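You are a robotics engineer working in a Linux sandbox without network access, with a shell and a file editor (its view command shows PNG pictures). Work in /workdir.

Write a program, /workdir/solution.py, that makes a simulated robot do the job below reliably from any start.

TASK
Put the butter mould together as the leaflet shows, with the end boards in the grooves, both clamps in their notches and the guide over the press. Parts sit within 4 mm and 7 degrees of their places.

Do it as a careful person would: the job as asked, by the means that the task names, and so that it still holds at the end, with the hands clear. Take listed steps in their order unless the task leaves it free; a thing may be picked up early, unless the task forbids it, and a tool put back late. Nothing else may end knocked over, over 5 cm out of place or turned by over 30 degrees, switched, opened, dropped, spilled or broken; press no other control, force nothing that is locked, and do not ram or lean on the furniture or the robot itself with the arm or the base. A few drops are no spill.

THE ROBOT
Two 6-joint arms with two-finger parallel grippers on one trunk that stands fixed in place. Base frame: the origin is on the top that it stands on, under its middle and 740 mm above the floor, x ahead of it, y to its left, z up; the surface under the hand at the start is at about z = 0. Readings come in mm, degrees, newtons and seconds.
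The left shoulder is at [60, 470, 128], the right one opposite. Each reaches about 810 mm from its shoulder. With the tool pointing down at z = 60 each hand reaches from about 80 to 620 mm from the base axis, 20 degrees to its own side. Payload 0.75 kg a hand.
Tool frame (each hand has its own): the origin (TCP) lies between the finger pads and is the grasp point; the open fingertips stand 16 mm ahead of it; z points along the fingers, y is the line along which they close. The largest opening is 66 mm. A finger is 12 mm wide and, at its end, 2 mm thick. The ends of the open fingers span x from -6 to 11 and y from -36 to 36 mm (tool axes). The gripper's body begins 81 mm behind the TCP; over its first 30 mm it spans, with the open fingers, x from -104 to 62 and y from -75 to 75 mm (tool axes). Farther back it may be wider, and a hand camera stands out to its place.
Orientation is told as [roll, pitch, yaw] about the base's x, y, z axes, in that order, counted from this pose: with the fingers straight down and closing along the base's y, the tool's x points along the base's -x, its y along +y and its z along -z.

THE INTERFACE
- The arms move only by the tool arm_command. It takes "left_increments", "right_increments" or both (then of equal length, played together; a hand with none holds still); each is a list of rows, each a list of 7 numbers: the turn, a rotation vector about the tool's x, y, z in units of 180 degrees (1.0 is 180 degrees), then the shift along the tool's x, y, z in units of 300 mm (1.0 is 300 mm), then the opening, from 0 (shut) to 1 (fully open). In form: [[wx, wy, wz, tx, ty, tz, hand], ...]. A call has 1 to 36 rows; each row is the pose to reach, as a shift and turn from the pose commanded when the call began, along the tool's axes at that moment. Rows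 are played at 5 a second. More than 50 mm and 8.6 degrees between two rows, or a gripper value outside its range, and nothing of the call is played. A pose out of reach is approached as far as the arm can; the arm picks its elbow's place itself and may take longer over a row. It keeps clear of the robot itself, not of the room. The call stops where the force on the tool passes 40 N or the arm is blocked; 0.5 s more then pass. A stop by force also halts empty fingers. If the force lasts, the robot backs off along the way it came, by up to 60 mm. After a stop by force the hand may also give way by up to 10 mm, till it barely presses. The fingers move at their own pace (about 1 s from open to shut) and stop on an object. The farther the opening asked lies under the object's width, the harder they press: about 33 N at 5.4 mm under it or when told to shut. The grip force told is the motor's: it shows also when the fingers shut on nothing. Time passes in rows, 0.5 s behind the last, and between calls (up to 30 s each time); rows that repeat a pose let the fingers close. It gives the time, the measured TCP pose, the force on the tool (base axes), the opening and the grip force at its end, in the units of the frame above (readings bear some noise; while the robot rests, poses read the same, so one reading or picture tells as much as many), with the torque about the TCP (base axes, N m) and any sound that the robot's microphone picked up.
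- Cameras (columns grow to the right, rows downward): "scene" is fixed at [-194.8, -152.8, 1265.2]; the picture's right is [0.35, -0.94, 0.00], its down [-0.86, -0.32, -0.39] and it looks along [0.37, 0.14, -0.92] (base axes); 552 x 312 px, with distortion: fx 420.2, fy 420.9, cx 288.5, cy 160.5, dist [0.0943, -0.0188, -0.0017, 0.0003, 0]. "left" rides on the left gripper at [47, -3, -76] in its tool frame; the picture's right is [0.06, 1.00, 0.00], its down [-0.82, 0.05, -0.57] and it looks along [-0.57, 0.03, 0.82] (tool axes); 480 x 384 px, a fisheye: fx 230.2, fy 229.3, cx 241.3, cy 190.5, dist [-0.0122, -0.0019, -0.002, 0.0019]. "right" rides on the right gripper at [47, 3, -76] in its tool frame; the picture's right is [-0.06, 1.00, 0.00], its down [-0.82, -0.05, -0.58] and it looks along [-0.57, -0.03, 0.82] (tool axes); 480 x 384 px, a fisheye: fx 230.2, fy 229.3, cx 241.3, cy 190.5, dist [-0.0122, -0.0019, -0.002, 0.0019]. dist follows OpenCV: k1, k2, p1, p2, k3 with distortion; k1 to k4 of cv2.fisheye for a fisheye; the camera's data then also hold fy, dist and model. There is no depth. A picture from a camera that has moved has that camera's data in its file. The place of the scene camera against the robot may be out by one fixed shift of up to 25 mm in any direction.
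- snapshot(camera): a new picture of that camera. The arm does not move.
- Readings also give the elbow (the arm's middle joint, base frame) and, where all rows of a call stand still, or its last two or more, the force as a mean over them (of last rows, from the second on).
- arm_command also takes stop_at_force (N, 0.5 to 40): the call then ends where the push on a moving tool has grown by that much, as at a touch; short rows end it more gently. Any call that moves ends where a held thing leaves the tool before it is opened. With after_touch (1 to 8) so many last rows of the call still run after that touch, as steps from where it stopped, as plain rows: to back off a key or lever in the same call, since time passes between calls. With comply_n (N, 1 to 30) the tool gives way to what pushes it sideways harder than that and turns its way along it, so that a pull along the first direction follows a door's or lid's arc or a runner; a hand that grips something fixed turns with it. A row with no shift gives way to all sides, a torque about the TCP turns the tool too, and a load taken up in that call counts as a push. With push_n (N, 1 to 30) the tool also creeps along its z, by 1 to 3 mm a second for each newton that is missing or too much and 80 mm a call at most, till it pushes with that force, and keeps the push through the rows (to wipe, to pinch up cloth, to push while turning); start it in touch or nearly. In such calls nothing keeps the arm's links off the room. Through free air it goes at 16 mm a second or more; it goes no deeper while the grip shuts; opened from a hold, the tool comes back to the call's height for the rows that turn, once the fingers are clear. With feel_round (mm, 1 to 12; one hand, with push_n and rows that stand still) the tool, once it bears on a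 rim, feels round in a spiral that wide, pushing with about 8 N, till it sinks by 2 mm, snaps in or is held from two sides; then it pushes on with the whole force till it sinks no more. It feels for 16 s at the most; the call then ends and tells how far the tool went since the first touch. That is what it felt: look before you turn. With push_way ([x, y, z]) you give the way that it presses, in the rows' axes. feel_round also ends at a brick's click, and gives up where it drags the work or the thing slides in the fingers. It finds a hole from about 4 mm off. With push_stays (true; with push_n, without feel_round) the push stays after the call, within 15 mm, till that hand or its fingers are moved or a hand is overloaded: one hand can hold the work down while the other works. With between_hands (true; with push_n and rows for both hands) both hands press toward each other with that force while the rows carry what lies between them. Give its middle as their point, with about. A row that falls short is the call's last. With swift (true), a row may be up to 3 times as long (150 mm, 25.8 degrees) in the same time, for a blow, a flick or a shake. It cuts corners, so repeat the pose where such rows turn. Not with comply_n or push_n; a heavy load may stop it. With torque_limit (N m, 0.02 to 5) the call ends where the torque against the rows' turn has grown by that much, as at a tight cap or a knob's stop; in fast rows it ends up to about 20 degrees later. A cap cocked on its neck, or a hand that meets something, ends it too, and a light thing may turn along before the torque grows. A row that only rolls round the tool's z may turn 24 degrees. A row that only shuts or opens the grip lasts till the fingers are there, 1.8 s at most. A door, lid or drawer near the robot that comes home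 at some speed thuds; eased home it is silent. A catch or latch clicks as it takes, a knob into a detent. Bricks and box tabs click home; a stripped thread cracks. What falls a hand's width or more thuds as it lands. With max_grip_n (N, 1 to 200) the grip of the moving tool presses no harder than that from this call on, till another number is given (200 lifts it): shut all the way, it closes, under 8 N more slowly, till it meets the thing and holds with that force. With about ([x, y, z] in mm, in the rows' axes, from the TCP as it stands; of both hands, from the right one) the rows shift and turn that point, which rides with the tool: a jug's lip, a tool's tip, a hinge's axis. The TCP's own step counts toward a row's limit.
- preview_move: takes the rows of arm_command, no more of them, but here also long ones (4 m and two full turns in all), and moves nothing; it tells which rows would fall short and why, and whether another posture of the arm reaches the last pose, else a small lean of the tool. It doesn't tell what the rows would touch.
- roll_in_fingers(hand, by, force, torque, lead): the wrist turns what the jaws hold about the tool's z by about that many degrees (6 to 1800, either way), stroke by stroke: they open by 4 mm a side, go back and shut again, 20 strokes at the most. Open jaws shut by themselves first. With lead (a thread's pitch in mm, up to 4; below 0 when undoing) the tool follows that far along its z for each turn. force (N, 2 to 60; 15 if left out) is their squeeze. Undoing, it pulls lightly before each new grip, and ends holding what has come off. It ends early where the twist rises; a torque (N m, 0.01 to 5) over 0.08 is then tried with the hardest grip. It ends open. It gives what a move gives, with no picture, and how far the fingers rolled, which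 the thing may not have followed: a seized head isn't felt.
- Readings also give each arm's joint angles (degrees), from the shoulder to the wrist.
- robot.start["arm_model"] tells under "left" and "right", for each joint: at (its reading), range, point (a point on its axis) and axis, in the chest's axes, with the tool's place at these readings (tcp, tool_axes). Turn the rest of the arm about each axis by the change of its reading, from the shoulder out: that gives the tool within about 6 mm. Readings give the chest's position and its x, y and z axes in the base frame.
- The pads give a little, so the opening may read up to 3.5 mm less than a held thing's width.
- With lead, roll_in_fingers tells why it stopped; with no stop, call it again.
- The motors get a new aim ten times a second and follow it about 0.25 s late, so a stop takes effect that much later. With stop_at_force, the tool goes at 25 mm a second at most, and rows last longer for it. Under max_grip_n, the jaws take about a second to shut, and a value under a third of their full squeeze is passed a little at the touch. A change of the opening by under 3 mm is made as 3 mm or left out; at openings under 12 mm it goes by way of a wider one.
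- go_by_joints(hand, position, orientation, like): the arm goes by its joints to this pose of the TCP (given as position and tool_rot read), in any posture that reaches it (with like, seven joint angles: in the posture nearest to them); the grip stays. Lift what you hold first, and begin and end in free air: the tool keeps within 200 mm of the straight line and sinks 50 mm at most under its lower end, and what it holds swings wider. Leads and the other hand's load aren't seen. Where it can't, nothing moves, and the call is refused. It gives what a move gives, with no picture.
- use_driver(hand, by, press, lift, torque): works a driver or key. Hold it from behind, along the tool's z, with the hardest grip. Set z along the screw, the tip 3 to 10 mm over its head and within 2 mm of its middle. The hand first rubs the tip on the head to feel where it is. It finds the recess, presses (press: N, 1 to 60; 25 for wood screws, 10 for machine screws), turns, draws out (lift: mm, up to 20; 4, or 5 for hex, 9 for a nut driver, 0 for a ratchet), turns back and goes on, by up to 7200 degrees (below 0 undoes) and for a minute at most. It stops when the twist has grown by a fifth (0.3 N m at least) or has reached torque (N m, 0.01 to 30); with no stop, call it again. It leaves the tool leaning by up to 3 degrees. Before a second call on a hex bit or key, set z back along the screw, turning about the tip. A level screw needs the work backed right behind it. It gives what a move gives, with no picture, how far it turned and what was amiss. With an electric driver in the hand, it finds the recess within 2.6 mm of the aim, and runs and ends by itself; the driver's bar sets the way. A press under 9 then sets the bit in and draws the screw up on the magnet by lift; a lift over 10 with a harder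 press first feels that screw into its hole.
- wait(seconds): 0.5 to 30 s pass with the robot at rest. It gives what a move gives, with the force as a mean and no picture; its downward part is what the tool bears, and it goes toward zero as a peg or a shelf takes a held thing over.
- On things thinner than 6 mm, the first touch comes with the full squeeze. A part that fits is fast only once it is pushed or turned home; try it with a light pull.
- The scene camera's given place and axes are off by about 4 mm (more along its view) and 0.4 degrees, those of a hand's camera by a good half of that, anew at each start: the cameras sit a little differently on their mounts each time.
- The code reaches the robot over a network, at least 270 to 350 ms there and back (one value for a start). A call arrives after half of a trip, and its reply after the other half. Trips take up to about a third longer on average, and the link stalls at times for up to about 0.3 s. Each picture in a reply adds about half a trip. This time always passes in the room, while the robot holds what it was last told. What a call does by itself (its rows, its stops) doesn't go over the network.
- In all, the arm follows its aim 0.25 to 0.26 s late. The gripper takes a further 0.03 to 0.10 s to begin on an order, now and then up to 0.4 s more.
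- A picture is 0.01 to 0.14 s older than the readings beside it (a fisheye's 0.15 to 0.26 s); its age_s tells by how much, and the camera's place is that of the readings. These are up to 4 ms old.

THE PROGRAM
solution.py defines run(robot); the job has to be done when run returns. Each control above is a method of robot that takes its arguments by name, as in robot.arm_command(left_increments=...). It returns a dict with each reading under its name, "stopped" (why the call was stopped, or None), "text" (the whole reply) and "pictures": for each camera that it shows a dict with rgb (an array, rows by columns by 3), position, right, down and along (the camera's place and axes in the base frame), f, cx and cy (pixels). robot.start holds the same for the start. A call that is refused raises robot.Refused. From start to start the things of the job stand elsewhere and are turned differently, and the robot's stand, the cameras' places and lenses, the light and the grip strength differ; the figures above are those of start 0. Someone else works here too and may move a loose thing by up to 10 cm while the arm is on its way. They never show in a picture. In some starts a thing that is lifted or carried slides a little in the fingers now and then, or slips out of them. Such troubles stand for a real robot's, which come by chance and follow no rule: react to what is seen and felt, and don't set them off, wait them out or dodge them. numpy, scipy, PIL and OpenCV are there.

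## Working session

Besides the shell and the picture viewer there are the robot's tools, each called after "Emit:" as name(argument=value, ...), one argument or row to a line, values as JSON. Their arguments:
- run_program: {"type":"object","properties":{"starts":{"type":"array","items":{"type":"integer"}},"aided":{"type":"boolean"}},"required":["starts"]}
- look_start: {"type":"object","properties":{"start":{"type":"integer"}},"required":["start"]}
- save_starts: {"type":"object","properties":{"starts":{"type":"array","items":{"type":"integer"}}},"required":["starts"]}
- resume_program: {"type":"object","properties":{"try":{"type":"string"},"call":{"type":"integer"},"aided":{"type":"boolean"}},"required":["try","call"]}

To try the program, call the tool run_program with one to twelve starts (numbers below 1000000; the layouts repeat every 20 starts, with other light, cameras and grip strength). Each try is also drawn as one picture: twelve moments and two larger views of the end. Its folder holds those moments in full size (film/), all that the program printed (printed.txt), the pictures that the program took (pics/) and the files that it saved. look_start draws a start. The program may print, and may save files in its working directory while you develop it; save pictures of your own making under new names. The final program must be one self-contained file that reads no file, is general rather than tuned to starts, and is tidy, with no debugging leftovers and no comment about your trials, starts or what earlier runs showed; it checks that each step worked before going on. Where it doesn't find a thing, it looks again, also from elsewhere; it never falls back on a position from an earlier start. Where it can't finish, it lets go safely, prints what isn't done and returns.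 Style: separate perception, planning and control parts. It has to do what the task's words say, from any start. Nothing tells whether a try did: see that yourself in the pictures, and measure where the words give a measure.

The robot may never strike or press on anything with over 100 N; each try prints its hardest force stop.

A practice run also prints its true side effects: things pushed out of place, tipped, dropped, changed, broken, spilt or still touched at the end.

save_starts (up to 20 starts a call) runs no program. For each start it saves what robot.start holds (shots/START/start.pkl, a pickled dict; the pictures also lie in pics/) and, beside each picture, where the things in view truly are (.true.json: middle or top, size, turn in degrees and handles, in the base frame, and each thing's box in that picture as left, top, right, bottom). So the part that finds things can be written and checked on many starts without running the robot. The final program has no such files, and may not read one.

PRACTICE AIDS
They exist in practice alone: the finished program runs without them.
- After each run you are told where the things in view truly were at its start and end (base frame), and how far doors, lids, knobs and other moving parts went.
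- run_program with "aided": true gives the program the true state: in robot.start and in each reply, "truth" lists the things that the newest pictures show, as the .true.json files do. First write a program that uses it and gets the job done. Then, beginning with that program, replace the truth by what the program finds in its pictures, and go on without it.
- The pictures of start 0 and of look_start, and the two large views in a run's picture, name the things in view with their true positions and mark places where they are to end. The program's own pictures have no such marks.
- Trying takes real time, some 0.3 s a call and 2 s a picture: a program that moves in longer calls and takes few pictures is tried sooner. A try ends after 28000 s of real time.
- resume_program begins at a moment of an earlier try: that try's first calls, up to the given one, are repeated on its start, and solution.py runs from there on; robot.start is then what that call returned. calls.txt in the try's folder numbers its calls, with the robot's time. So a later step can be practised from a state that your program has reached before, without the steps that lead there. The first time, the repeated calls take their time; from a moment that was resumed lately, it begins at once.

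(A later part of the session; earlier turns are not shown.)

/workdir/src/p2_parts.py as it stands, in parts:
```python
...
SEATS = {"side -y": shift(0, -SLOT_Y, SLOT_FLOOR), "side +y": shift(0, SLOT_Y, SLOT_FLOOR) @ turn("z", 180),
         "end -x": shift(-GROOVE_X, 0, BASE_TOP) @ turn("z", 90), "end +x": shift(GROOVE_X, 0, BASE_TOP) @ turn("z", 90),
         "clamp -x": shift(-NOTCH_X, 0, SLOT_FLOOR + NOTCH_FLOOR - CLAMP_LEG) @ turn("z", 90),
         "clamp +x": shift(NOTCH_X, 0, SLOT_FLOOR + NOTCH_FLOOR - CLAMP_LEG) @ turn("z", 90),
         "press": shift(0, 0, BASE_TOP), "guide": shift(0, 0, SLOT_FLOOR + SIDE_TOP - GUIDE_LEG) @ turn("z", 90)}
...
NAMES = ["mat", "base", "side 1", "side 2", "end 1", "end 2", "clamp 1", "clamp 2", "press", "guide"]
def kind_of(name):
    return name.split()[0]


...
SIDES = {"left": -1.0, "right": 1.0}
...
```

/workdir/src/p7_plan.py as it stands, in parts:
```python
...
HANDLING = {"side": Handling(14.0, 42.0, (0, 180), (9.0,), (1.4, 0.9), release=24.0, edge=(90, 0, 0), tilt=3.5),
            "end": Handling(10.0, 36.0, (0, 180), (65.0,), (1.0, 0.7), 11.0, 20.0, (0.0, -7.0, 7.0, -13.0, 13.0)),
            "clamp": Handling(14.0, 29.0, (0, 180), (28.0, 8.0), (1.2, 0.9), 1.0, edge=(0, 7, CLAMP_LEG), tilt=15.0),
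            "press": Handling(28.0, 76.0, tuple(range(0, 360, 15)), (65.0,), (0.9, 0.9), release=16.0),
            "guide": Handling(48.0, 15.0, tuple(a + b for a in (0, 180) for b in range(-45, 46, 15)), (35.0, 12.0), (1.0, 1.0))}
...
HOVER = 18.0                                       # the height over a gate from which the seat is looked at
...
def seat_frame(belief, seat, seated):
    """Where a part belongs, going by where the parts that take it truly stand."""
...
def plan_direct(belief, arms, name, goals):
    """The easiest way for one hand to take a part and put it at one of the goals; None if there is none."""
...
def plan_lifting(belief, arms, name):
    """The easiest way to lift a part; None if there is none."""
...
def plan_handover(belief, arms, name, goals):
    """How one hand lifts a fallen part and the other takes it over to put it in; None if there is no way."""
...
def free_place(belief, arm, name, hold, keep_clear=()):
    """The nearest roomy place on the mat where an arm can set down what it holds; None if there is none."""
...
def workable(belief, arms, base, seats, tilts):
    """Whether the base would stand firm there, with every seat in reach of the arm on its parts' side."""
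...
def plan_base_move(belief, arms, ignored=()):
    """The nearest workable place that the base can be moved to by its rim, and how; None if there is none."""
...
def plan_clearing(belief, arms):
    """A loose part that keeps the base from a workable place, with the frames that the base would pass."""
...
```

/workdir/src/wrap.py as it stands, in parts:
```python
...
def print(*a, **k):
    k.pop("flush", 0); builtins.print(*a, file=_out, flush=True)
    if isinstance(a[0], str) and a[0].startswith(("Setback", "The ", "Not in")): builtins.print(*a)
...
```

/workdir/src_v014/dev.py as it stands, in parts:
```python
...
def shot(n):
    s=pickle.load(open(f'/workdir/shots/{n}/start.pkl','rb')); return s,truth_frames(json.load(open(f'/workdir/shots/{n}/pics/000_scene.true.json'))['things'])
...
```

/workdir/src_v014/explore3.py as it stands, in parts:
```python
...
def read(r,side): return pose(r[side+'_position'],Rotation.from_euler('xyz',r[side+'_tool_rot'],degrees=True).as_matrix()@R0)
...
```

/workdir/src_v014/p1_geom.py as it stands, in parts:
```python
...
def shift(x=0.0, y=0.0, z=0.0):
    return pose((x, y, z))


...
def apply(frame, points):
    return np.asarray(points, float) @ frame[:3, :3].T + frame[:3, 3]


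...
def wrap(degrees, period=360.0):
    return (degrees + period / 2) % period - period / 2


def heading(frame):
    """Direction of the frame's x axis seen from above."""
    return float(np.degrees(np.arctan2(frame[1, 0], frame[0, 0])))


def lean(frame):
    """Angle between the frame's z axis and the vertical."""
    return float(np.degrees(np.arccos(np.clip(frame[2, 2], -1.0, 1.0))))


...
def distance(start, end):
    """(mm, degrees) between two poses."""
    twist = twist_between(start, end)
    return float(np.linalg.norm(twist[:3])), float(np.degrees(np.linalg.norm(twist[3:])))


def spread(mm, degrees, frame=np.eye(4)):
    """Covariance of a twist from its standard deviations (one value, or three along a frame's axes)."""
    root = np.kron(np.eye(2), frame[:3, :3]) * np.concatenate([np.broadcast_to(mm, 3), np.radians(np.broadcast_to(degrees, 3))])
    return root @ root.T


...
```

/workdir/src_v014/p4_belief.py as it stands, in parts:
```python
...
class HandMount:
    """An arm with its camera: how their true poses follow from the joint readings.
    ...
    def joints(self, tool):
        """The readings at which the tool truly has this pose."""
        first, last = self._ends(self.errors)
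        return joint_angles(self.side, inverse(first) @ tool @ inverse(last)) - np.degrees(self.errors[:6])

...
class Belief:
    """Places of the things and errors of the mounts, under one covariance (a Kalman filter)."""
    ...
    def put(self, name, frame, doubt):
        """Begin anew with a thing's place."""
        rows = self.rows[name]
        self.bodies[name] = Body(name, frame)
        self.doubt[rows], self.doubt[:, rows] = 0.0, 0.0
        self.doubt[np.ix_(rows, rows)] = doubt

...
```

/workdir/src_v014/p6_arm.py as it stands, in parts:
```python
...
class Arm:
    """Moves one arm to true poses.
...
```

```bash
cd /workdir; cat src/p8*.py
```

```text
# ======================================================================================
# Control: handling the things, with a look at every step
# ======================================================================================

class Hands:
    """Both arms, guided by their cameras."""

    def __init__(self, robot):
        mounts = {}
        for side in SIDES:
            camera = Camera(side, robot.start["pictures"][side])
            mounts[side] = HandMount(side, find_lens(camera, inverse(read_pose(robot.start, side)) @ camera.told))
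        self.belief = Belief({"scene": FixedMount(), **mounts})
        self.eyes = Eyes(robot, self.belief)
        self.arms = {side: Arm(robot, side, mounts[side]) for side in SIDES}
        self.camera = None                         # the newest picture of a hand
        self.gripped = {}                          # for each hand: its opening when it last shut on a thing

    def held_by(self, arm):
        return self.belief.held.get(arm.side, [None])[0]

    def carried(self, arm):
        """The pose of what an arm holds, in its tool's frame."""
        return arm.mount.lens @ self.belief.held[arm.side][1]

    # ---- getting about

    def go(self, arm, goal):
        """Take an arm to a tool pose, with the other arm out of the way."""
        for other in self.arms.values():
            if other is not arm:
                self.park(other)
        self.cross(arm, goal)

    def cross(self, arm, goal):
        """Take an arm to a tool pose, passing over everything."""
        name, below = self.held_by(arm), FINGERTIP + 4
        if name:
            points = apply(self.carried(arm), self.belief[name].shape.corners)
            below = max(-(points @ tool[2, :3]).min() for tool in (arm.tool, goal))
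        others = self.belief.others(*map(self.held_by, self.arms.values()))
        tops = [apply(body.frame, body.shape.corners)[:, 2].max() for body in others]
        near = np.linalg.norm((goal - arm.tool)[:2, 3]) < 20 and distance(arm.tool, goal)[1] < 12
        arm.travel(goal, 0.0 if near else min(max(tops + [115.0]), 140.0) + below + 22, 30.0 if name else 42.0)

    def park(self, arm):
        goal = pose(shoulder(arm.side) + (260, 20 * SIDES[arm.side], 110)) @ DOWN
        if distance(arm.tool, goal)[0] > 60:
            self.cross(arm, goal)

    # ---- looking

    def look(self, arm, wanted=None):
        """Take a picture with a hand; tells for each thing in view whether it is where it is believed."""
        self.camera = self.eyes.hand_picture(arm.side, arm.told, arm.width)
        return self.eyes.track(self.camera, wanted)

    def inspect(self, spot, range_, wanted=None, arms=None):
        """Look at a spot with an empty hand; None if no hand gets there."""
        view = viewpoint([arm for arm in arms or self.arms.values() if not self.held_by(arm)], spot, range_)
        if view is None:
            return None
        arm, tool = view
        arm.opening = FULL_OPENING
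        self.go(arm, tool)
        return self.look(arm, wanted)

    def overview(self):
        """A picture of the scene camera, with the arms out of its way."""
        for arm in self.arms.values():
            self.park(arm)
        return self.eyes.scene_picture({side: arm.joints for side, arm in self.arms.items()})

    def views_of_table(self, last):
        """Pictures to search for a thing, each with a point to search round: near its last place, then from all round."""
        if last is not None and self.camera is not None:
            yield self.camera, last
        scene = self.overview()
        yield scene, None
        spots = [apply(self.belief["mat"].frame, (x, y, 0)) for y in (-270, 270, 0) for x in (90, -90)]
        spots.sort(key=lambda spot: scene.sample(scene.project(spot)[None, None], scene.usable)[0, 0])
        for spot in ([] if last is None else [last]) + spots:
            if self.inspect(spot, 290.0) is not None:
                yield self.camera, None

    def find_again(self, name):
        """Search for a thing till it is seen from near by."""
        belief, eyes = self.belief, self.eyes
        for camera, around in self.views_of_table(belief[name].middle if name in belief.bodies else eyes.stood.get(name)):
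            if eyes.find(camera, name, around):
                verdict = self.inspect(belief[name].middle, 215.0, name)
                if verdict is None or eyes.make_sure(self.camera, name, verdict):
                    return
        if len(eyes.group(name)) == 1 and name in belief.bodies:
            eyes.lose(name)
        raise Trouble(f"the {name} can't be found")

    # ---- taking

    def approach(self, name, planner):
        """Bring a hand over a thing and see it there. Returns the plan, which is made anew if the thing has moved."""
        for _ in range(5):
            plan, believed = planner(), self.belief[name].frame
            if plan is None:
                raise Trouble(f"there is no way to take the {name}")
            arm = plan.lifting.arm
            arm.opening = FULL_OPENING
            self.go(arm, self.above(name, plan.lifting, 34.0))
            verdict = self.look(arm, name)
            if not self.eyes.make_sure(self.camera, name, verdict):
                self.find_again(name)
            elif max(distance(believed, self.belief[name].frame)) < (12.0 if lean(believed) < 15 else 5.0):
                return plan
        raise Trouble(f"the {name} can't be seen well enough")

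    def above(self, name, grasp, gap=None):
        """The tool's pose for a grasp, or with the fingertips a gap over the thing."""
        body = self.belief[name]
        tool = body.frame @ grasp.hold
        if gap is None:
            return tool
        rise = apply(body.frame, body.shape.corners)[:, 2].max() + gap - apply(tool, (0, 0, FINGERTIP))[2]
        return grasp.arm.raised(pose(rise * aslant(tool) * (1, 1, 0)) @ tool, rise)

    def take(self, name, grasp):
        """From over a thing: come down round it and shut the fingers on it."""
        arm, believed = grasp.arm, self.belief[name].frame
        arm.opening = grasp.opening
        arm.move(self.above(name, grasp, 12.0))
        if not self.look(arm, name).get(name) or max(distance(believed, self.belief[name].frame)) > 12.0:
            raise Trouble(f"the {name} is no longer under the hand")
        way = (self.above(name, grasp) - arm.tool)[:3, 3]
        if grasp.opening - grasp.width < 4.0:
            self.roll_on(arm, self.above(name, grasp))
        else:
            if np.linalg.norm(way - way[2] * aslant(arm.tool)) > 2.0:
                arm.move(self.above(name, grasp, 8.0))
            self.reach(arm, self.above(name, grasp))
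        self.grip(name, grasp)

    def reach(self, arm, goal):
        """Move the open fingers exactly to a pose round a thing."""
        for _ in range(4):
            arm.move(goal, 6.0)
            miss = np.abs((inverse(goal) @ arm.tool)[:3, 3])
            if (miss < (2.5, 1.2, 1.5)).all() and distance(goal, arm.tool)[1] < 0.8:
                return
        if miss.max() > 5.0:
            raise Trouble(f"the {arm.side} hand's fingers don't get round the part")

    def roll_on(self, arm, goal):
        """Get the fingers round a thing that only just fits: one goes down beside it and draws it, then the other follows."""
        tip = shift(0, FULL_OPENING / 2, FINGERTIP)

        def rolled(outward, back, degrees):
            return goal @ shift(0, outward, -back) @ tip @ turn("x", degrees) @ inverse(tip)

        arm.move(rolled(4.0, 14.0, 11.0))
        self.reach(arm, rolled(4.0, 0.0, 11.0))
        for outward, degrees in ((-2.0, 11.0), (-3.5, 4.0), (-4.0, -1.0)):
            arm.move(rolled(outward, 0.0, degrees), 3.0, touching=True)

    def grip(self, name, grasp):
        """Shut the fingers on the thing between them."""
        arm, tool = grasp.arm, grasp.arm.tool
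        arm.set_opening(0.0)
        if not max(grasp.width - 5.0, 2.0) < arm.width < grasp.width + 2.5 or arm.width > FULL_OPENING - 0.5:
            raise Trouble(f"the fingers have shut to {arm.width:.0f} mm, not on the {name}")
        self.eyes.grab(arm.side, name, tool, grasp.hold)
        self.gripped[arm.side] = arm.width

    def lift(self, name, plan):
        """Take a thing, see it hang in the fingers, and hand it over if the plan says so."""
        arm = plan.lifting.arm
        self.take(name, plan.lifting)
        arm.move(arm.raised(arm.tool, LIFT), 6.0)
        self.check_hold(arm)
        if plan.offer is not None:
            self.hand_over(name, plan.lifting, plan.offer, plan.putting)

    def still_holds(self, arm):
        return arm.width > max(self.gripped[arm.side] - 5.0, 0.4 * self.gripped[arm.side])

    def check_hold(self, arm, wanted=None):
        """Look how a thing hangs in the fingers, and where a wanted thing is."""
        if not self.still_holds(arm):
            raise Trouble(f"the {self.held_by(arm)} has slipped out")
        return self.look(arm, wanted)

    # ---- letting go

    def let_go(self, arm, room=11.0):
        """Open the fingers by so much and draw them up off whatever is between them."""
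        arm.relax()
        if self.held_by(arm):
            self.eyes.release(arm.side, arm.tool)
        arm.set_opening(min(max(arm.width + room, arm.opening), FULL_OPENING))
        arm.move(arm.raised(arm.tool, 48.0), 7.0)
        arm.opening = FULL_OPENING

    def put_down(self, arm, keep_clear=()):
        """Set what an arm holds down on a free place of the mat."""
        name = self.held_by(arm)
        self.belief[name].frame = arm.tool @ self.carried(arm)
        frame = free_place(self.belief, arm, name, inverse(self.carried(arm)), keep_clear)
        if frame is None:
            raise Trouble(f"there is no free place for the {name}")
        self.go(arm, arm.raised(frame @ inverse(self.carried(arm)), LIFT + 10))
        for height in (HOVER, 7.0):
            self.check_hold(arm)
            arm.move(shift(z=height) @ frame @ inverse(self.carried(arm)), 4.0)
        arm.move(shift(z=-3.0) @ frame @ inverse(self.carried(arm)), 2.0, touching=True)
        self.let_go(arm, min(HANDLING[kind_of(name)].release, 3 * arm.width))
        self.look(arm, name)

    def shift_base(self, plan):
        """From over the base: pinch its rim and carry it, just off the mat, to a new place."""
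        arm, goal = plan.lifting.arm, plan.goal
        self.take("base", plan.lifting)
        start, hold = self.belief["base"].frame, inverse(self.carried(arm))
        level = shift(*start[:2, 3], MAT_TOP) @ turn("z", heading(start))
        for frame in [level, level, *between(level, goal, int(np.dot(distance(level, goal), (1.0, 1.5)) / 40) + 1)]:
            tool = shift(z=14.0) @ frame @ hold
            arm.move(tool, 5.0, touching=frame is not level)
            if distance(arm.tool, tool)[0] > 18.0:
                break
        frame = arm.tool @ inverse(hold)
        level = shift(*frame[:2, 3], MAT_TOP) @ turn("z", heading(frame))
        arm.move(shift(z=-3.0) @ level @ hold, 3.0, touching=True)
        self.let_go(arm, 9.0)
        self.belief.put("base", level, spread((3.0, 3.0, 0.7), (0.5, 0.5, 3.0)))

    def straighten(self, name, grasp, upright):
        """Stand a leaning side up in its slot, by shutting the fingers round it."""
        arm, tool = grasp.arm, upright @ grasp.hold
        astride = pose(0.4 * (self.belief[name].middle - apply(upright, SHAPES["side"].middle)) * (1, 1, 0)) @ tool
        arm.opening = FULL_OPENING
        self.go(arm, arm.raised(astride, 55.0))
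        arm.move(shift(z=10.0) @ astride, 5.0)
        arm.move(shift(z=10.0) @ tool, 2.0)
        arm.set_opening(grasp.width + 3.0)
        self.let_go(arm, HANDLING["side"].release)
        self.belief.attach(name, upright, "base", spread(0.8, (3.0, 0.3, 0.4), upright))

    def hand_over(self, name, giving, offer, taking):
        """Offer a held thing in a frame and take it with the other hand."""
        giver, taker = giving.arm, taking.arm
        self.go(giver, offer @ inverse(self.carried(giver)))
        self.check_hold(giver)
        taker.opening = taking.opening
        self.cross(taker, self.belief[name].frame @ taking.hold @ shift(z=-70.0))
        self.look(taker)
        taker.move(self.belief[name].frame @ taking.hold @ shift(z=-30.0))
        self.check_hold(giver)
        self.look(taker)
        self.reach(taker, self.above(name, taking))
        self.grip(name, taking)
        del self.belief.held[giver.side]
        giver.set_opening(min(giving.opening, giving.width + 20.0))
        giver.move(giver.tool @ shift(z=-60.0))
        giver.opening = FULL_OPENING
        self.park(giver)
        self.belief.loosen([name], spread(2.0, 2.0))
        self.check_hold(taker)


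class Insertion:
    """Lowers a held part into its seat, gate by gate; heights count from the seat.

    It is never pressed: where it comes to bear on something it is lifted, looked at and tried again.
    """

    TRIES = ((0, 0), (0, 0), (0, 1.1), (0, -1.1), (1.3, 0), (-1.3, 0), (0, 2.0), (0, -2.0))
    LEADS = (4.0, 6.0, 8.0)                        # so far the arm aims below the part at a gate
    BEARING = 6.5                                  # N, read when the part bears on something

    def __init__(self, hands, arm, place):
        self.hands, self.arm, self.place = hands, arm, place    # place() gives the seat's frame
        self.name = hands.held_by(arm)
        self.handling, shape = HANDLING[kind_of(self.name)], hands.belief[self.name].shape
        self.feet = np.array([(x, y, 0) for x in (shape.low[0], shape.high[0]) for y in (shape.low[1], shape.high[1])])
        self.stance = np.eye(4)                    # how the part is meant to hang, in the seat's frame

    def tool(self, height, stance=None):
        stance = self.stance if stance is None else stance
        return self.place() @ shift(z=height) @ stance @ inverse(self.hands.carried(self.arm))

    def offsets(self):
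        """How far the part's lower corners are from where they would be at height zero."""
        frame = inverse(self.place()) @ self.arm.tool @ self.hands.carried(self.arm)
        return apply(frame, self.feet) - apply(self.stance, self.feet)

    def height(self):
        return float(self.offsets()[:, 2].mean())

    def lined_up(self, factor=1.0):
        return (np.abs(self.offsets()[:, :2]).max(0) < factor * np.array(self.handling.play)).all()

    def look(self):
        """Whether the mould shows where it is believed to be."""
        return self.hands.eyes.shows_mould(self.hands.check_hold(self.arm, "base"))

    def run(self):
        self.arrive()
        for gate in self.handling.gates:
            for miss in self.TRIES:
                if self.pass_gate(gate, shift(*miss)) and (gate > self.handling.gates[-1] or self.descend(self.handling.last)):
                    break
                self.arm.move(shift(z=gate + 12.0 - self.offsets()[:, 2].min()) @ self.arm.tool, 4.0)
                self.hands.eyes.disturb()
            else:
                raise Trouble(f"the {self.name} doesn't go in")

    def arrive(self):
        """Bring the part over its seat and see the mould under it."""
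        for _ in range(3):
            self.hands.go(self.arm, self.arm.raised(self.tool(self.handling.gates[0] + HOVER), 8.0))
            if not (self.look() or self.look()):
                self.hands.find_again("base")
            elif np.abs(self.offsets()[:, :2]).max() < 20:
                return
        raise Trouble("the mould can't be seen well enough")

    def pass_gate(self, gate, miss):
        """Aim so far beside a gate and lower the part through it."""
        if self.handling.edge and gate == self.handling.gates[-1]:
            passed = self.tilt_in(gate, miss)
        else:
            self.stance = miss
            self.line_up(gate)
            passed = self.sink(gate - 5.0)
        self.stance = np.eye(4)
        self.look()
        return passed and self.offsets()[:, 2].max() < gate - 2.0

    def tilt_in(self, gate, miss):
        """Dip one lower edge into the gap, draw it against the gap's wall, and lower the other edge."""
        tilt = self.handling.tilt

        def tilted(end, outward, degrees):
            edge = np.multiply(self.handling.edge, (end, end, 1))
            way = unit(edge * (1, 1, 0))
            return nudged(miss, np.concatenate([outward * way, math.radians(degrees) * np.cross((0, 0, 1), way)]), edge)

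        end = max((-1, 1), key=lambda end: slack(self.arm.mount.joints(self.tool(gate + 10.0, tilted(end, -3.0, tilt)))))
        self.stance = tilted(end, -3.0, tilt)
        self.line_up(gate)
        if not self.sink(gate - 4.5) and self.height() > gate - 1.5:
            return False
        for self.stance in (tilted(end, 3.5, tilt), tilted(end, 2.0, 0.0)):
            self.arm.move(self.tool(gate - 6.5), 2.0 + tilt / 5, touching=True)
            self.sink(gate - 5.0)
        return True

    def line_up(self, gate):
        """Hover exactly over a gate, coming down a little with every correction."""
        if self.height() > gate + 14.0 or not self.lined_up(3.0):
            self.arm.move(self.tool(gate + 11.0), 4.0)
        for _ in range(3):
            self.look()
            if self.height() < gate - 3.0 or (self.height() < gate + 10.0 and self.lined_up(1.3)):
                return
            for _ in range(4):
                height = self.height()
                self.arm.move(self.tool(np.clip(height - 1.5, min(max(height, gate + 3.0), gate + 4.5), gate + 8.5)), 3.0)
                if self.lined_up():
                    break

    def sink(self, height):
        """Lower the part to a height with little force; False if it comes to bear on something before."""
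        for lead in self.LEADS:
            before = np.inf
            while height + 1.0 < self.height() < before - 0.6:
                before = self.height()
                self.arm.move(self.tool(max(before - lead, height + 1.5 - lead)), 2.0, touching=True)
            if self.height() <= height + 1.0 or self.arm.load > self.BEARING:
                break
        return self.height() <= height + 1.0

    def descend(self, height):
        """Lower the part between what guides it, keeping it in the middle."""
        before = np.inf
        while height + 8.0 < self.height() < before - 2.0:
            before = self.height()
            self.arm.move(self.tool(max(before - 14.0, height + 5.0)), 4.0)
            self.look()
        return self.sink(height + 1.0)
```

```bash
cd /workdir; cat src/p9*.py; cat src/wrap.py; cat src/t_plan.py; cat src/t_find.py; cat src/x_drop.py
```

```text
# ======================================================================================
# Planning: the job, step by step
# ======================================================================================

class Job:
    SETBACKS = 12                                  # after so many the program gives up

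    def __init__(self, robot):
        self.hands = Hands(robot)
        self.belief, self.eyes, self.arms = self.hands.belief, self.hands.eyes, self.hands.arms

    def missing(self):
        return [seat for seat in SEATS if seat not in self.eyes.seated]

    def run(self):
        for _ in range(self.SETBACKS):
            try:
                self.free_hands()
                self.assemble()
                break
            except Trouble as trouble:
                print("Setback:", trouble)
        try:
            self.free_hands()
            for arm in self.arms.values():
                self.hands.park(arm)
        except Trouble as trouble:
            print("The hands can't be cleared:", trouble)
        print("Not in place: " + ", ".join(self.missing()) if self.missing() else "The mould is put together.")

    def assemble(self):
        self.survey()
        if self.eyes.seated:
            self.review(self.eyes.seated)
        else:
            self.settle_base()
        while self.missing():
            self.fit_part(kind_of(self.missing()[0]))
        self.review(SEATS)

    def free_hands(self):
        """After a setback: stand down what is still held, and lift the open fingers clear."""
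        for arm in self.arms.values():
            name = self.hands.held_by(arm)
            if name and name != "base":
                arm.set_opening(0.0)
                if self.hands.still_holds(arm):
                    self.hands.put_down(arm)
                else:
                    self.belief[name].frame = arm.tool @ self.hands.carried(arm)
                    self.eyes.lose(name)
            if arm.opening < FULL_OPENING or self.hands.held_by(arm):
                self.hands.let_go(arm)

    def survey(self):
        """Find the mat and every part: with the scene camera, and with the hands' what that doesn't show."""
        camera = self.hands.overview()
        if "mat" in self.belief.bodies:
            self.eyes.take_stock(camera)
        elif not self.eyes.find_mat(camera):
            raise Trouble("the mat can't be found")
        for name in [name for name in NAMES if name not in self.belief.bodies and not self.eyes.find(camera, name)]:
            self.hands.find_again(name)

    def settle_base(self):
        """See with both hands that the base stands firmly on the mat and in reach; if not, move it there."""
        belief, hands = self.belief, self.hands
        for side in ("right", "left", None, None, None, None, None):
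            arms = [self.arms[side]] if side else None
            seen = hands.inspect(belief["base"].middle + (30, 0, 0), 270.0, "base", arms=arms)
            if seen is not None and not seen.get("base"):
                hands.find_again("base")
            elif side != "right":
                if workable(belief, self.arms, belief["base"].frame, SEATS, (0, -18, 18)):
                    return
                self.move_base()
        raise Trouble("the base can't be brought to a good place")

    def move_base(self):
        """Bring the base to a workable place, or first take a part out of its way."""
        if plan_base_move(self.belief, self.arms):
            self.hands.shift_base(self.hands.approach("base", lambda: plan_base_move(self.belief, self.arms)))
            return
        clearing = plan_clearing(self.belief, self.arms)
        if clearing is None:
            raise Trouble("there is no room to move the base")
        self.set_aside(*clearing)

    def set_aside(self, name, keep_clear=()):
        """Put a part on a free place of the mat."""
        plan = self.hands.approach(name, lambda: plan_lifting(self.belief, self.arms.values(), name))
        self.hands.lift(name, plan)
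        self.hands.put_down(plan.lifting.arm, keep_clear)

    def plan_fitting(self, name):
        """How to bring a part to a free seat of its kind; None if there is no way."""
        belief, arms = self.belief, list(self.arms.values())
        goals = {seat: seat_frame(belief, seat, self.eyes.seated) for seat in self.missing() if kind_of(seat) == kind_of(name)}
        plan = plan_direct(belief, arms, name, goals)
        return plan_handover(belief, arms, name, goals) if plan is None and lean(belief[name].frame) > 15 else plan

    def choose_part(self, kind):
        """A part of this kind that can be fitted; if need be, things are first laid where there is more room."""
        belief, loose = self.belief, [name for name in NAMES if name not in ("mat", *self.eyes.group("base"))]
        names = sorted((name for name in loose if kind_of(name) == kind), key=lambda name: name not in self.eyes.stood)
        for attempt in range(4):
            for name in names:
                if self.plan_fitting(name):
                    return name
            name = names[attempt % len(names)]
            if name not in self.eyes.firm:
                self.hands.find_again(name)
                continue
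            near = sorted(loose, key=lambda other: belief[name].shape.gap(
                apply(inverse(belief[name].frame) @ belief[other].frame, belief[other].shape.skin), 60.0))
            self.set_aside(next((other for other in near[:3] if plan_lifting(belief, self.arms.values(), other)), name))
        raise Trouble(f"there is no way to take a {kind} to its seat")

    def fit_part(self, kind):
        """Take a part of this kind and put it into a free seat."""
        hands, seated, name = self.hands, self.eyes.seated, self.choose_part(kind)
        plan = hands.approach(name, lambda: self.plan_fitting(name))
        hands.lift(name, plan)

        def place():
            return seat_frame(self.belief, plan.seat, seated) @ plan.half

        arm = plan.putting.arm
        Insertion(hands, arm, place).run()
        hands.let_go(arm, HANDLING[kind].release)
        self.eyes.seat(name, plan.seat, place())
        arm.move(arm.raised(arm.tool, 15.0))
        self.review([plan.seat] + [other for other in seated if kind == "end" and kind_of(other) == "side"], arm)

    def views_of_mould(self, arm=None):
        """Pictures that show the mould: from where an arm is, then from over its middle and from beyond its ends."""
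        hands = self.hands
        if arm and self.eyes.shows_mould(hands.look(arm, "base")):
            yield hands.camera
        for along in (0.0, 110.0, -110.0):
            verdict = hands.inspect(apply(self.belief["base"].frame, (along, 0, 70)), 175.0, "base")
            if verdict is not None and self.eyes.shows_mould(verdict):
                yield hands.camera
            elif verdict is not None:
                hands.find_again("base")

    def review(self, seats, arm=None):
        """See that the parts sit right in these seats; put right the first one that doesn't."""
        doubtful = {seat: [] for seat in seats}
        for camera in self.views_of_mould(arm):
            for seat, sightings in list(doubtful.items()):
                sightings += filter(None, [self.eyes.examine(camera, seat)])
                if sightings:
                    merits, share = sum(merits for merits, _ in sightings), max(share for _, share in sightings)
                    if share > Eyes.PRESENT and merits[0] > merits[1:].max() + Eyes.SURPRISE:
                        del doubtful[seat]
            if not doubtful:
                return
        for seat in (seat for seat in SEATS if len(doubtful.get(seat, ())) >= 2):
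            merits, share = sum(merits for merits, _ in doubtful[seat]), max(share for _, share in doubtful[seat])
            if share < Eyes.PRESENT or merits.max() > merits[0] + Eyes.SURPRISE:
                self.put_right(seat, ways_to_sit(kind_of(seat))[merits.argmax()] if share > Eyes.PRESENT else None)
                raise Trouble(f"the part in the seat {seat} didn't sit right")

    def put_right(self, seat, way):
        """Stand up a side that leans; otherwise take off what came after the part, so that it is fitted anew."""
        belief, seated = self.belief, self.eyes.seated
        name = seated[seat]
        if way is not None:
            belief.attach(name, belief["base"].frame @ SEATS[seat] @ way, "base", spread(1.0, 1.5))
            if lean(way) > 12:
                upright = seat_frame(belief, seat, seated)
                self.hands.straighten(name, plan_straightening(self.arms.values(), upright), upright)
                return
        while seat in seated:
            _, part = seated.popitem()
            if part != name:
                self.set_aside(part)
        if way is None:
            self.eyes.lose(name)


def run(robot):
    Job(robot).run()


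# ---- development wrapper
import pickle, time, traceback
_run = run
_KIND = {'butter mould base':'base','long mould side':'side','mould end board':'end','mould clamp':'clamp','butter press':'press','press guide':'guide','butter mould board':'mat'}
class _Log:
    def __init__(s, robot): s.r = robot; s.start = robot.start; s.log = [("start", {}, robot.start)]; s.Refused = robot.Refused; s.t = 0
    def __getattr__(s, k):
        def f(**kw):
            r = getattr(s.r, k)(**kw); s.log.append((k, kw, r)); s.t = r.get("time", s.t)
            if r.get("stopped") or "out of reach" in r.get("text", ""): print("   TEXT", r["text"][:400].replace("\n", " | "))
            return r
        return f
def _things(r):
    t = r.get('truth') or []
    return t['things'] if isinstance(t, dict) else t
def _truth(L, B, name):
    c = [t for t in _things(L.log[-1][2]) if _KIND.get(t['name']) == kind_of(name)]
    mat = [t for t in _things(L.start) if _KIND.get(t['name']) == 'mat']
    if not c or not mat or name not in B.bodies: return ''
    G = shift(*mat[0]['centre'][:2]) @ turn('z', wrap(mat[0]['yaw'] + 90, 180)) @ inverse(shift(*B['mat'].frame[:2, 3]) @ turn('z', heading(B['mat'].frame)))
    p = apply(G @ B[name].frame, (0, 0, B[name].shape.high[2] / 2)); t = min(c, key=lambda t: np.linalg.norm(t['centre'] - p))
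    return f"{p - t['centre']} {lean(B[name].frame):.1f}/{t['tilt']}"
def _trace(L):
    np.set_printoptions(precision=1, suppress=True, linewidth=200)
    look, follow, opening = Hands.look, Arm.follow, Arm.set_opening
    def tlook(self, arm, wanted=None):
        B = self.belief; before = inverse(B['mat'].frame) @ arm.tool; pre = (B.save(), set(self.eyes.firm), dict(self.eyes.seated), wanted, dict(self.eyes.last_told)); t0 = time.process_time()
        v = look(self, arm, wanted); L.views.append((len(L.log) - 1, B.save(), arm.width, pre)); h = ""
        for n in (wanted, self.held_by(arm)):
            if n: h += f" |{n} <{self.eyes.match.get(n,0):.2f}> {_truth(L, B, n)}"
        if arm.side in B.held:
            g = inverse(self.carried(arm)); h += f" hold {g[:3,3]} {Rotation.from_matrix((g@inverse(DOWN))[:3,:3]).as_euler('xyz',degrees=True)}"
        print(f"  #{len(L.log)-1} v{len(L.views)-1} t{L.t:.0f} {arm.side[0]} {time.process_time()-t0:.1f}s d{twist_between(before,inverse(B['mat'].frame)@arm.tool)[:3]}", " ".join(k.upper().replace(" ","") for k, x in v.items() if not x), h, flush=True)
        return v
    def tfollow(self, path, touching=False):
        follow(self, path, touching); t = twist_between(self.mount.tool(path[-1]), self.tool); r = L.log[-1][2]
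        print(f"    #{len(L.log)-1} {self.side[0]} n{len(path)}{'T' if touching else ''} at{self.tool[:3,3]} miss{t[:3]}{np.degrees(t[3:])} F{np.array(r[self.side+'_wrist_force'])} w{self.width}", flush=True)
    def topen(self, o):
        opening(self, o); print(f"    #{len(L.log)-1} opening {o:.0f} -> {self.width} f{L.log[-1][2][self.side+'_gripper_force']} at{self.tool[:3,3]}")
    Hands.look, Arm.follow, Arm.set_opening = tlook, tfollow, topen
    examine = Eyes.examine
    def texamine(self, camera, seat):
        r = examine(self, camera, seat); n = self.seated[seat]
        print(f"{n}: examined q{r[1] if r else 0:.2f} margin {r[0][0] - r[0][1:].max() if r else 0:.0f}"); return r
    Eyes.examine = texamine
    find = Eyes.find
    def tfind(self, camera, name, *a):
        t0 = time.process_time(); r = find(self, camera, name, *a); B = self.belief
        print(f"== find {name} {camera.name} #{len(L.log)-1} {r} {time.process_time()-t0:.0f}s", (f"q{self.match[name]:.2f} {apply(inverse(B['mat'].frame), B[name].middle)} lean {lean(B[name].frame):.0f} " + _truth(L, B, name)) if r else ""); return r
    Eyes.find = tfind
    for cls, names in ((Job, "fit_part move_base set_aside put_right"), (Hands, "find_again shift_base straighten take put_down hand_over roll_on"), (Insertion, "pass_gate sink descend line_up")):
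        for name in names.split():
            if hasattr(cls, name):
                def make(name, f, cls):
                    def g(self, *a, **k):
                        if cls is not Insertion: print("==", name, [x for x in a if isinstance(x, str)], flush=True)
                        r = f(self, *a, **k)
                        if cls is Insertion: o = self.offsets(); print("   --", name, a[:1], a[1][:2, 3] if len(a) > 1 else "", r, "off", o.mean(0), "ends", o[:2].mean(0), o[2:].mean(0), flush=True)
                        return r
                    return g
                setattr(cls, name, make(name, getattr(cls, name), cls))
import builtins, sys
_out = open("trace.txt", "w") if "/workdir/src" not in sys.path else sys.stdout
def print(*a, **k):
    k.pop("flush", 0); builtins.print(*a, file=_out, flush=True)
    if isinstance(a[0], str) and a[0].startswith(("Setback", "The ", "Not in")): builtins.print(*a)
def run(robot):
    L = _Log(robot); L.views = []; _trace(L)
    try:
        _run(L)
    except Exception:
        traceback.print_exc(file=sys.stdout); print(traceback.format_exc())
    finally:
        if type(robot).__name__ != "Replay": pickle.dump((L.log, L.views), open("log.pkl", "wb"))
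exec(open('src/dev.py').read())
class Rb: pass
for n in [int(a) for a in sys.argv[1:]] or range(20):
    s,T=shot(n); t0=time.time(); r=Rb(); r.start=s
    B=Belief({k:HandMount(k,np.eye(4)) for k in SIDES}); arms={k:Arm(r,k,B.mounts[k]) for k in SIDES}
    for k,f in T.items(): B.put(k,f,spread(1,1))
    out=''
    if not workable(B,arms,T['base'],SEATS,(0,-18,18)):
        p=plan_base_move(B,arms)
        if not p:
            name,way=plan_clearing(B,arms); g,_,_=plan_grasp(B,arms.values(),name,[(None,B[name].frame)])
            f=free_place(B,g.arm,name,g.hold,way); out+='aside %s %s->%s '%(name,B[name].frame[:2,3].round(),f[:2,3].round()); B[name].frame=f
            p=plan_base_move(B,arms)
        g,goal=p; out+='%s%s->%s %.0fmm %.0fdeg yaw %.0f'%(g.arm.side[0],T['base'][:2,3].round(),goal[:2,3].round(),*distance(T['base'],goal),wrap(heading(goal),180)); B['base'].frame=goal
    t1=time.time(); seated={}
    for name in NAMES[2:]:
        if name not in B.bodies: out+=' (skip)'; continue
        if lean(B[name].frame)>45:
            p=plan_handover(B,arms.values(),name)
            if not p: out+=' NOHANDOVER'; break
            f=free_place(B,p[2].arm,name,p[2].hold); out+=' [ho %s o%.0f %s->%s]'%(p[0].arm.side,p[0].opening,B[name].frame[:2,3].round(),f[:2,3].round()); B[name].frame=f
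        p=plan_grasp(B,arms.values(),name,[(k,seat_frame(B,k,seated)) for k in SEATS if kind_of(k)==kind_of(name) and k not in seated])
        if not p: out+=' NONE:'+name; break
        g,seat,half=p; f=seat_frame(B,seat,seated)@half; q=g.arm.mount.joints(shift(z=HANDLING[kind_of(name)].gates[0]+HOVER)@f@g.hold)
        out+=' %s%s:t%.0f,x%.0f,o%.0f,e%.0f'%(name[0],g.arm.side[0].upper(),180-lean(g.hold),apply(g.hold,(0,0,16))[0],g.opening,q[2]); B[name].frame=f; seated[seat]=name
    print(n,out,'%.1f+%.1f'%(t1-t0,time.time()-t1),flush=True)
exec(open('src/dev.py').read())
def read(r,side): return pose(r[side+'_position'],Rotation.from_euler('xyz',r[side+'_tool_rot'],degrees=True).as_matrix())@DOWN
def report(B,T):
    out=''; M=B['mat'].frame@inverse(T['mat'])
    for k in NAMES[1:]:
        if k in('side 1','side 2','end 1','end 2'): continue
        if k not in B.bodies: out+=f' {k[0]}:--'; continue
        b=B[k]; t=min((M@T[j] for j in T if kind_of(j)==b.kind),key=lambda f:np.linalg.norm(apply(f,b.shape.middle)-b.middle))
        out+=' %s:%.0f/%.0f%s'%(k[0],np.linalg.norm(apply(t,b.shape.middle)-b.middle),wrap(heading(t)-heading(b.frame),180),'L' if abs(lean(t)-lean(b.frame))>45 else '')
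    return 'mat%s %.1f'%((B['mat'].frame-T['mat'])[:2,3].round(),heading(B['mat'].frame)-heading(T['mat']))+out
ims=[]
for n in [int(a) for a in sys.argv[1:]] or range(20):
    s,T=shot(n); t0=time.time()
    cams={k:Camera(k,p) for k,p in s['pictures'].items()}
    B=Belief({'scene':FixedMount(),**{k:HandMount(k,inverse(read(s,k))@cams[k].told) for k in SIDES}}); E=Eyes(None,B)
    if not E.find_mat(cams['scene']): print(n,'NO MAT'); continue
    for k in('base','press','guide','clamp 1','clamp 2'): E.find(cams['scene'],k)
    r=report(B,T); t1=time.time(); V=''
    for k in SIDES:
        E.prepare(cams[k],66); v=E.track(cams[k]); V+=' '+k[0]+':'+','.join(j[0] if x else j[0].upper() for j,x in v.items())
    print(n,r,'|',report(B,T),V,'%.0f+%.0fs'%(t1-t0,time.time()-t1),flush=True)
    if len(sys.argv)>1:
        for k in cams: B.aim(cams[k])
        ims+=[cv2.resize(overlay(cams[k],B.others()),(640,512) if k!='scene' else (905,512),interpolation=cv2.INTER_AREA)[:,-772 if k=='scene' else 0:][:,:640] for k in('scene','left','right')]
if ims: cv2.imwrite('view/a.png',grid(ims,3))

# ---- development: let parts fall on their way to the mould, and look at how they lie
class _Dropper(_Log):
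    drop = None
    def arm_command(s, **kw):
        (key, rows), = kw.items()
        if s.drop and len(rows) > 9 and rows[0][6] == 0:
            share, width = s.drop; s.drop = None; k = int(2 + share * (len(rows) - 7))
            rows = [r[:6] + [min((width + 22) / 66, 1.0) if k <= i < k + 5 else 0.0] for i, r in enumerate(rows)]
            print("== DROP at row", k, "of", len(rows))
        return _Log.__getattr__(s, "arm_command")(**{key: rows})
def run(robot):
    L = _Dropper(robot); L.views = []; _trace(L)
    rng = np.random.default_rng(int(abs(robot.start["left_position"][0]) * 10))
    try:
        job = Job(L); H, B = job.hands, job.belief
        job.survey(); job.settle_base()
        for name, seat in (("guide", "guide"), ("press", "press"), ("clamp 1", "clamp -x"), ("end 1", "end -x"), ("end 2", "end +x"), ("side 1", "side -y"), ("side 2", "side +y")):
            try:
                job.locate(name)
                grasp, _, half = H.approach(name, lambda: plan_grasp(B, H.arms.values(), name, [(seat, B["base"].frame @ SEATS[seat])]))
                H.lift(name, grasp); L.drop = (rng.random() * 0.6, grasp.width)
                H.go(grasp.arm, B["base"].frame @ SEATS[seat] @ shift(z=HANDLING[kind_of(name)].gates[0] + HOVER + 20) @ half @ grasp.hold)
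                L.drop = None
            except Trouble as t: print("Setback:", t)
            job.free_hands()
            if name in B.bodies: job.eyes.lose(name)
        H.overview()
        for y in (-200, 0, 200):
            for x in (-70, 70): H.inspect(apply(B["mat"].frame, (x, y, 0)), 250.0)
        H.overview()
    except Exception:
        traceback.print_exc(file=sys.stdout)
    finally:
        pickle.dump((L.log, L.views), open("log.pkl", "wb"))
```

```bash
cd /workdir; cat src/dev.py | head -70; cat > src/t_plan.py <<'EOF'
exec(open('src/dev.py').read())
class Rb: pass
for n in [int(a) for a in sys.argv[1:]] or range(20):
    s,T=shot(n); t0=time.time(); r=Rb(); r.start=s
    B=Belief({k:HandMount(k,np.eye(4)) for k in SIDES}); arms={k:Arm(r,k,B.mounts[k]) for k in SIDES}; A=list(arms.values())
    for k,f in T.items(): B.put(k,f,spread(1,1))
    out=''
    if not workable(B,arms,T['base'],SEATS,(0,-18,18)):
        p=plan_base_move(B,arms)
        while not p:
            name,way=plan_clearing(B,arms); g=plan_lifting(B,A,name).lifting; g.arm.width=g.width
            f=free_place(B,g.arm,name,g.hold,way); out+='aside %s %s->%s '%(name,B[name].frame[:2,3].round(),f[:2,3].round()); B[name].frame=f
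            p=plan_base_move(B,arms)
        g,goal=p.lifting,p.goal; out+='%s%s->%s %.0fmm %.0fdeg yaw %.0f'%(g.arm.side[0],T['base'][:2,3].round(),goal[:2,3].round(),*distance(T['base'],goal),wrap(heading(goal),180)); B['base'].frame=goal
    t1=time.time(); seated={}
    for name in NAMES[2:]:
        if name not in B.bodies: out+=' (skip)'; continue
        goals={k:seat_frame(B,k,seated) for k in SEATS if kind_of(k)==kind_of(name) and k not in seated}
        p=plan_direct(B,A,name,goals)
        if not p and lean(B[name].frame)>15:
            p=plan_handover(B,A,name,goals)
            if p: out+=' [ho %s o%.0f w%.0f]'%(p.lifting.arm.side,p.lifting.opening,p.lifting.width)
        if not p: out+=' NONE:'+name; break
        g,seat,half=p.putting,p.seat,p.half; f=seat_frame(B,seat,seated)@half; q=g.arm.mount.joints(shift(z=HANDLING[kind_of(name)].gates[0]+HOVER)@f@g.hold)
        out+=' %s%s:t%.0f,x%.0f,o%.0f,e%.0f'%(name[0],g.arm.side[0].upper(),180-lean(g.hold),apply(g.hold,(0,0,16))[0],g.opening,q[2]); B[name].frame=f; seated[seat]=name
    print(n,out,'%.1f+%.1f'%(t1-t0,time.time()-t1),flush=True)
EOF
export OMP_NUM_THREADS=1; (timeout 550 python3 src/t_plan.py 0 1 2 3 4 5 6 7 8 9 > /tmp/p1.txt 2>&1 &) ; timeout 550 python3 src/t_plan.py 10 11 12 13 14 15 16 17 18 19; sleep 5; cat /tmp/p1.txt
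```

```text
import sys,time,pickle,json,glob; sys.path.insert(0,'/workdir/src')
from viewer import grid,lab,pics
for _f in sorted(glob.glob('/workdir/src/p[0-9]_*.py')): exec(compile(open(_f).read(),_f,'exec'))
np.set_printoptions(linewidth=220,suppress=True,precision=2)
KIND={'butter mould base':'base','long mould side':'side','mould end board':'end','mould clamp':'clamp','butter press':'press','press guide':'guide','butter mould board':'mat'}
def truth_frames(things):
    out={}; n={}
    for t in sorted(things,key=lambda t:abs(t['centre'][1])):
        k=KIND.get(t['name'])
        if not k: continue
        n[k]=n.get(k,0)+1; name=k+(' %d'%n[k] if k in('side','end','clamp') else '')
        yaw=t['yaw']+(90 if k in('end','clamp','guide','mat') else 0)
        F=shift(*t['centre'])@turn('z',yaw)
        if t['tilt']>45: F=F@turn('x',t['tilt'])
        out[name]=F@shift(z=-(11.5 if k=='mat' else SHAPES[k].high[2]/2))
    return out
def shot(n):
    s=pickle.load(open(f'/workdir/shots/{n}/start.pkl','rb')); return s,truth_frames(json.load(open(f'/workdir/shots/{n}/pics/000_scene.true.json'))['things'])
def overlay(cam,bodies,S=2,rgb=None,held=None):
    im=cv2.resize(np.ascontiguousarray(np.clip(cam.rgb if rgb is None else rgb,0,255)[...,::-1].astype(np.uint8)),None,fx=S,fy=S,interpolation=cv2.INTER_CUBIC)
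    m=cv2.resize(cam.usable,None,fx=S,fy=S,interpolation=cv2.INTER_NEAREST); im[m==0]=im[m==0]*.75+[30,0,30]
    for b in bodies:
        o=Outline(cam,b,bodies,held=b.name==held)
        if o.count:
            o.search(cam,3)
            for p,m in zip(o.pixels,o.match()): cv2.circle(im,(int((p[0]+.5)*S),int((p[1]+.5)*S)),1,(255,0,0) if m>.5 else (0,0,255),-1)
    return im
class Run:
        s.log,s.views=pickle.load(open(f'/workdir/runs/{path}/log.pkl','rb')); s.start=s.log[0][2]
        class R: start=s.start
        s.job=Job(R); s.B=s.job.belief; s.E=s.job.eyes
    def cam(s,v):
        i,saved,w=s.views[v][:3]; s.B.restore(saved); (name,p),=s.log[i][2]['pictures'].items()
        c=Camera(name,p); j=i
        while s.log[j][0]=='snapshot': j-=1
        c.told=read_pose(s.log[j][2],name); keep=s.B.save(); s.job.eyes.prepare(c,w); s.B.restore(keep); s.B.aim(c); return c
    def things(s,i):
        while 'truth' not in s.log[i][2]: i-=1
        t=s.log[i][2]['truth']; return t['things'] if isinstance(t,dict) else t
    def show(s,vs,out='/workdir/view/a.png',n=2,S=2,crop=(40,0,440,310)):
        ims=[]
        for v in vs:
            c=s.cam(v); im=overlay(c,s.B.others(),S,held=s.B.held.get(c.name,[0])[0])[crop[1]*S:crop[3]*S,crop[0]*S:crop[2]*S][::-1,::-1]; ims.append(lab(im,v))
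        cv2.imwrite(out,grid(ims,n))
def pe(F): return np.r_[F[:3,3],Rotation.from_matrix(F[:3,:3]).as_euler('xyz',degrees=True)]
def sd(B,n): return np.sqrt(np.diag(B.doubt)[B.rows[n]])*[1,1,1,57.3,57.3,57.3]
10 l[233. -15.]->[269. -15.] 36mm 30deg yaw -8 sL:t0,x0,o54,e71 sL:t6,x0,o54,e43 eR:t6,x-7,o50,e74 eR:t6,x7,o50,e61 cR:t0,x0,o54,e66 [ho right o42 w18] cL:t12,x0,o42,e42 pL:t6,x0,o66,e42 gL:t0,x0,o66,e44 0.1+1.1
11 aside guide [396.  -2.]->[ 393. -180.] r[195. -73.]->[279. -61.] 85mm 10deg yaw -20 sL:t0,x0,o54,e49 sL:t18,x0,o54,e36 eR:t6,x-7,o50,e82 eR:t6,x-7,o50,e77 cR:t0,x0,o30,e74 cR:t6,x0,o54,e75 pL:t18,x0,o66,e45 gR:t0,x0,o59,e71 20.1+0.8
12 r[236. -74.]->[236. -62.] 12mm 10deg yaw -88 sL:t6,x0,o54,e57 sL:t6,x0,o54,e44 eR:t6,x-7,o50,e96 eR:t6,x7,o50,e63 cR:t0,x0,o38,e97 cR:t0,x0,o54,e53 pL:t12,x0,o66,e41 gR:t6,x0,o66,e82 0.1+1.0
13 l[170.  52.]->[194.  28.] 34mm 40deg yaw -52 sL:t0,x0,o54,e85 sL:t6,x0,o54,e69 eR:t6,x7,o50,e74 eR:t12,x0,o50,e49 cR:t0,x0,o54,e70 cR:t12,x0,o54,e44 pL:t0,x0,o66,e65 gL:t0,x0,o66,e72 0.6+1.0
14 r[196.  13.]->[244. -23.] 60mm 0deg yaw -90 sL:t0,x0,o54,e63 sL:t0,x0,o54,e49 eR:t6,x-7,o50,e86 eR:t12,x0,o50,e47 cR:t0,x0,o54,e88 cR:t12,x0,o54,e38 pL:t6,x0,o66,e46 gR:t6,x0,o66,e68 0.1+1.1
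15 l[227.   9.]->[275.   9.] 48mm 0deg yaw 7 sL:t0,x0,o54,e79 sL:t0,x0,o54,e46 eR:t6,x-7,o50,e70 eR:t12,x0,o50,e48 cR:t0,x0,o54,e64 cR:t12,x0,o54,e44 pL:t6,x0,o66,e48 gR:t6,x0,o66,e57 0.1+1.0
16 l[244.  50.]->[268.   2.] 54mm 40deg yaw 18 sL:t0,x0,o54,e78 sL:t0,x0,o54,e42 eR:t6,x-7,o50,e75 eR:t12,x0,o50,e46 cR:t0,x0,o54,e72 [ho right o29 w18] cL:t6,x0,o42,e58 pL:t6,x0,o66,e51 gL:t6,x0,o66,e62 0.6+1.8
17  sL:t0,x0,o54,e51 sL:t6,x0,o54,e43 eR:t6,x-7,o50,e87 eR:t12,x0,o21,e50 cR:t0,x0,o54,e88 cR:t12,x0,o54,e42 pL:t12,x0,o66,e44 gR:t0,x0,o66,e65 0.0+0.8
18 l[207. 116.]->[243.  44.] 81mm 10deg yaw -2 sL:t0,x0,o54,e91 sL:t0,x0,o54,e67 eR:t6,x-7,o50,e58 eR:t12,x0,o50,e47 cR:t6,x0,o54,e58 cR:t12,x0,o54,e44 pL:t0,x0,o66,e64 gL:t6,x0,o66,e78 0.2+0.9
19 l[199.  -1.]->[259. -13.] 61mm 30deg yaw -81 sL:t0,x0,o54,e54 sL:t0,x0,o54,e63 eR:t6,x-7,o50,e82 eR:t12,x0,o50,e44 cR:t0,x0,o54,e82 cR:t12,x0,o54,e36 pL:t6,x0,o66,e49 gR:t0,x0,o66,e59 0.1+0.9
0 r[219.  -3.]->[243.  -3.] 24mm 10deg yaw 0 sL:t0,x0,o54,e79 sL:t0,x0,o54,e47 eR:t6,x-7,o50,e75 eR:t6,x-7,o50,e58 cR:t0,x0,o54,e68 cR:t6,x0,o54,e53 pL:t6,x0,o66,e49 gL:t6,x0,o66,e64 0.1+0.9
1 l[249.   5.]->[249.  -7.] 12mm 10deg yaw -76 sL:t0,x0,o54,e60 sL:t0,x0,o54,e65 eR:t6,x-7,o50,e81 eR:t12,x0,o50,e46 cR:t0,x0,o54,e80 cR:t12,x0,o54,e38 pL:t6,x0,o66,e53 gR:t6,x0,o66,e66 0.1+0.9
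2 l[218.   3.]->[242.   3.] 24mm 20deg yaw 15 sL:t0,x0,o54,e82 sL:t0,x0,o54,e49 eR:t6,x-7,o50,e77 eR:t12,x0,o50,e54 cR:t0,x0,o54,e72 cR:t12,x0,o54,e50 pL:t0,x0,o66,e48 gR:t6,x0,o66,e63 0.1+0.9
3 l[217.  11.]->[253. -25.] 51mm 0deg yaw -90 sL:t0,x0,o54,e61 sL:t0,x0,o54,e46 eR:t6,x-7,o50,e86 eR:t12,x0,o50,e46 cR:t0,x0,o54,e87 cR:t12,x0,o54,e38 pL:t6,x0,o66,e43 gL:t6,x0,o66,e47 0.1+0.9
4 l[196.  52.]->[268.  52.] 72mm 20deg yaw -10 sL:t0,x0,o54,e89 sL:t0,x0,o54,e68 eR:t12,x0,o50,e56 eR:t12,x0,o50,e41 cR:t6,x0,o54,e46 cR:t12,x0,o54,e39 pL:t6,x0,o66,e68 gL:t12,x0,o66,e82 0.1+1.3
5 r[198. -65.]->[258. -53.] 61mm 10deg yaw -26 sL:t0,x0,o54,e55 sL:t12,x0,o54,e40 eR:t6,x-7,o50,e81 eR:t6,x7,o50,e80 cR:t0,x0,o54,e72 cR:t0,x0,o54,e71 pL:t12,x0,o66,e41 gL:t12,x0,o66,e48 0.1+0.8
6 l[199. -48.]->[259. -12.] 70mm 80deg yaw -76 sL:t0,x0,o54,e56 sL:t0,x0,o54,e62 eR:t6,x-7,o50,e81 eR:t12,x0,o50,e47 cR:t0,x0,o54,e80 cR:t12,x0,o54,e40 pL:t6,x0,o66,e49 gR:t0,x0,o64,e58 0.8+0.8
7 l[198.   8.]->[246. -28.] 60mm 30deg yaw 89 sL:t0,x0,o54,e61 sL:t6,x0,o54,e57 eR:t6,x-7,o50,e87 eR:t6,x-7,o50,e45 cR:t0,x0,o54,e89 cR:t12,x0,o54,e40 pL:t6,x0,o66,e43 gR:t6,x0,o66,e69 0.1+0.8
8 l[239.   3.]->[263.  15.] 27mm 10deg yaw -1 sL:t0,x0,o54,e82 sL:t0,x0,o54,e52 eR:t6,x-7,o50,e67 eR:t12,x0,o34,e54 cR:t0,x0,o54,e59 cR:t12,x0,o54,e51 pL:t0,x0,o66,e49 gR:t12,x0,o66,e59 0.1+1.1
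9 l[201. -13.]->[273. -13.] 72mm 10deg yaw 13 sL:t0,x0,o54,e73 sL:t6,x0,o54,e33 eR:t6,x-7,o50,e78 eR:t12,x0,o34,e54 cR:t0,x0,o54,e74 cR:t12,x0,o54,e49 pL:t6,x0,o66,e44 gL:t6,x0,o66,e55 0.1+1.0
```

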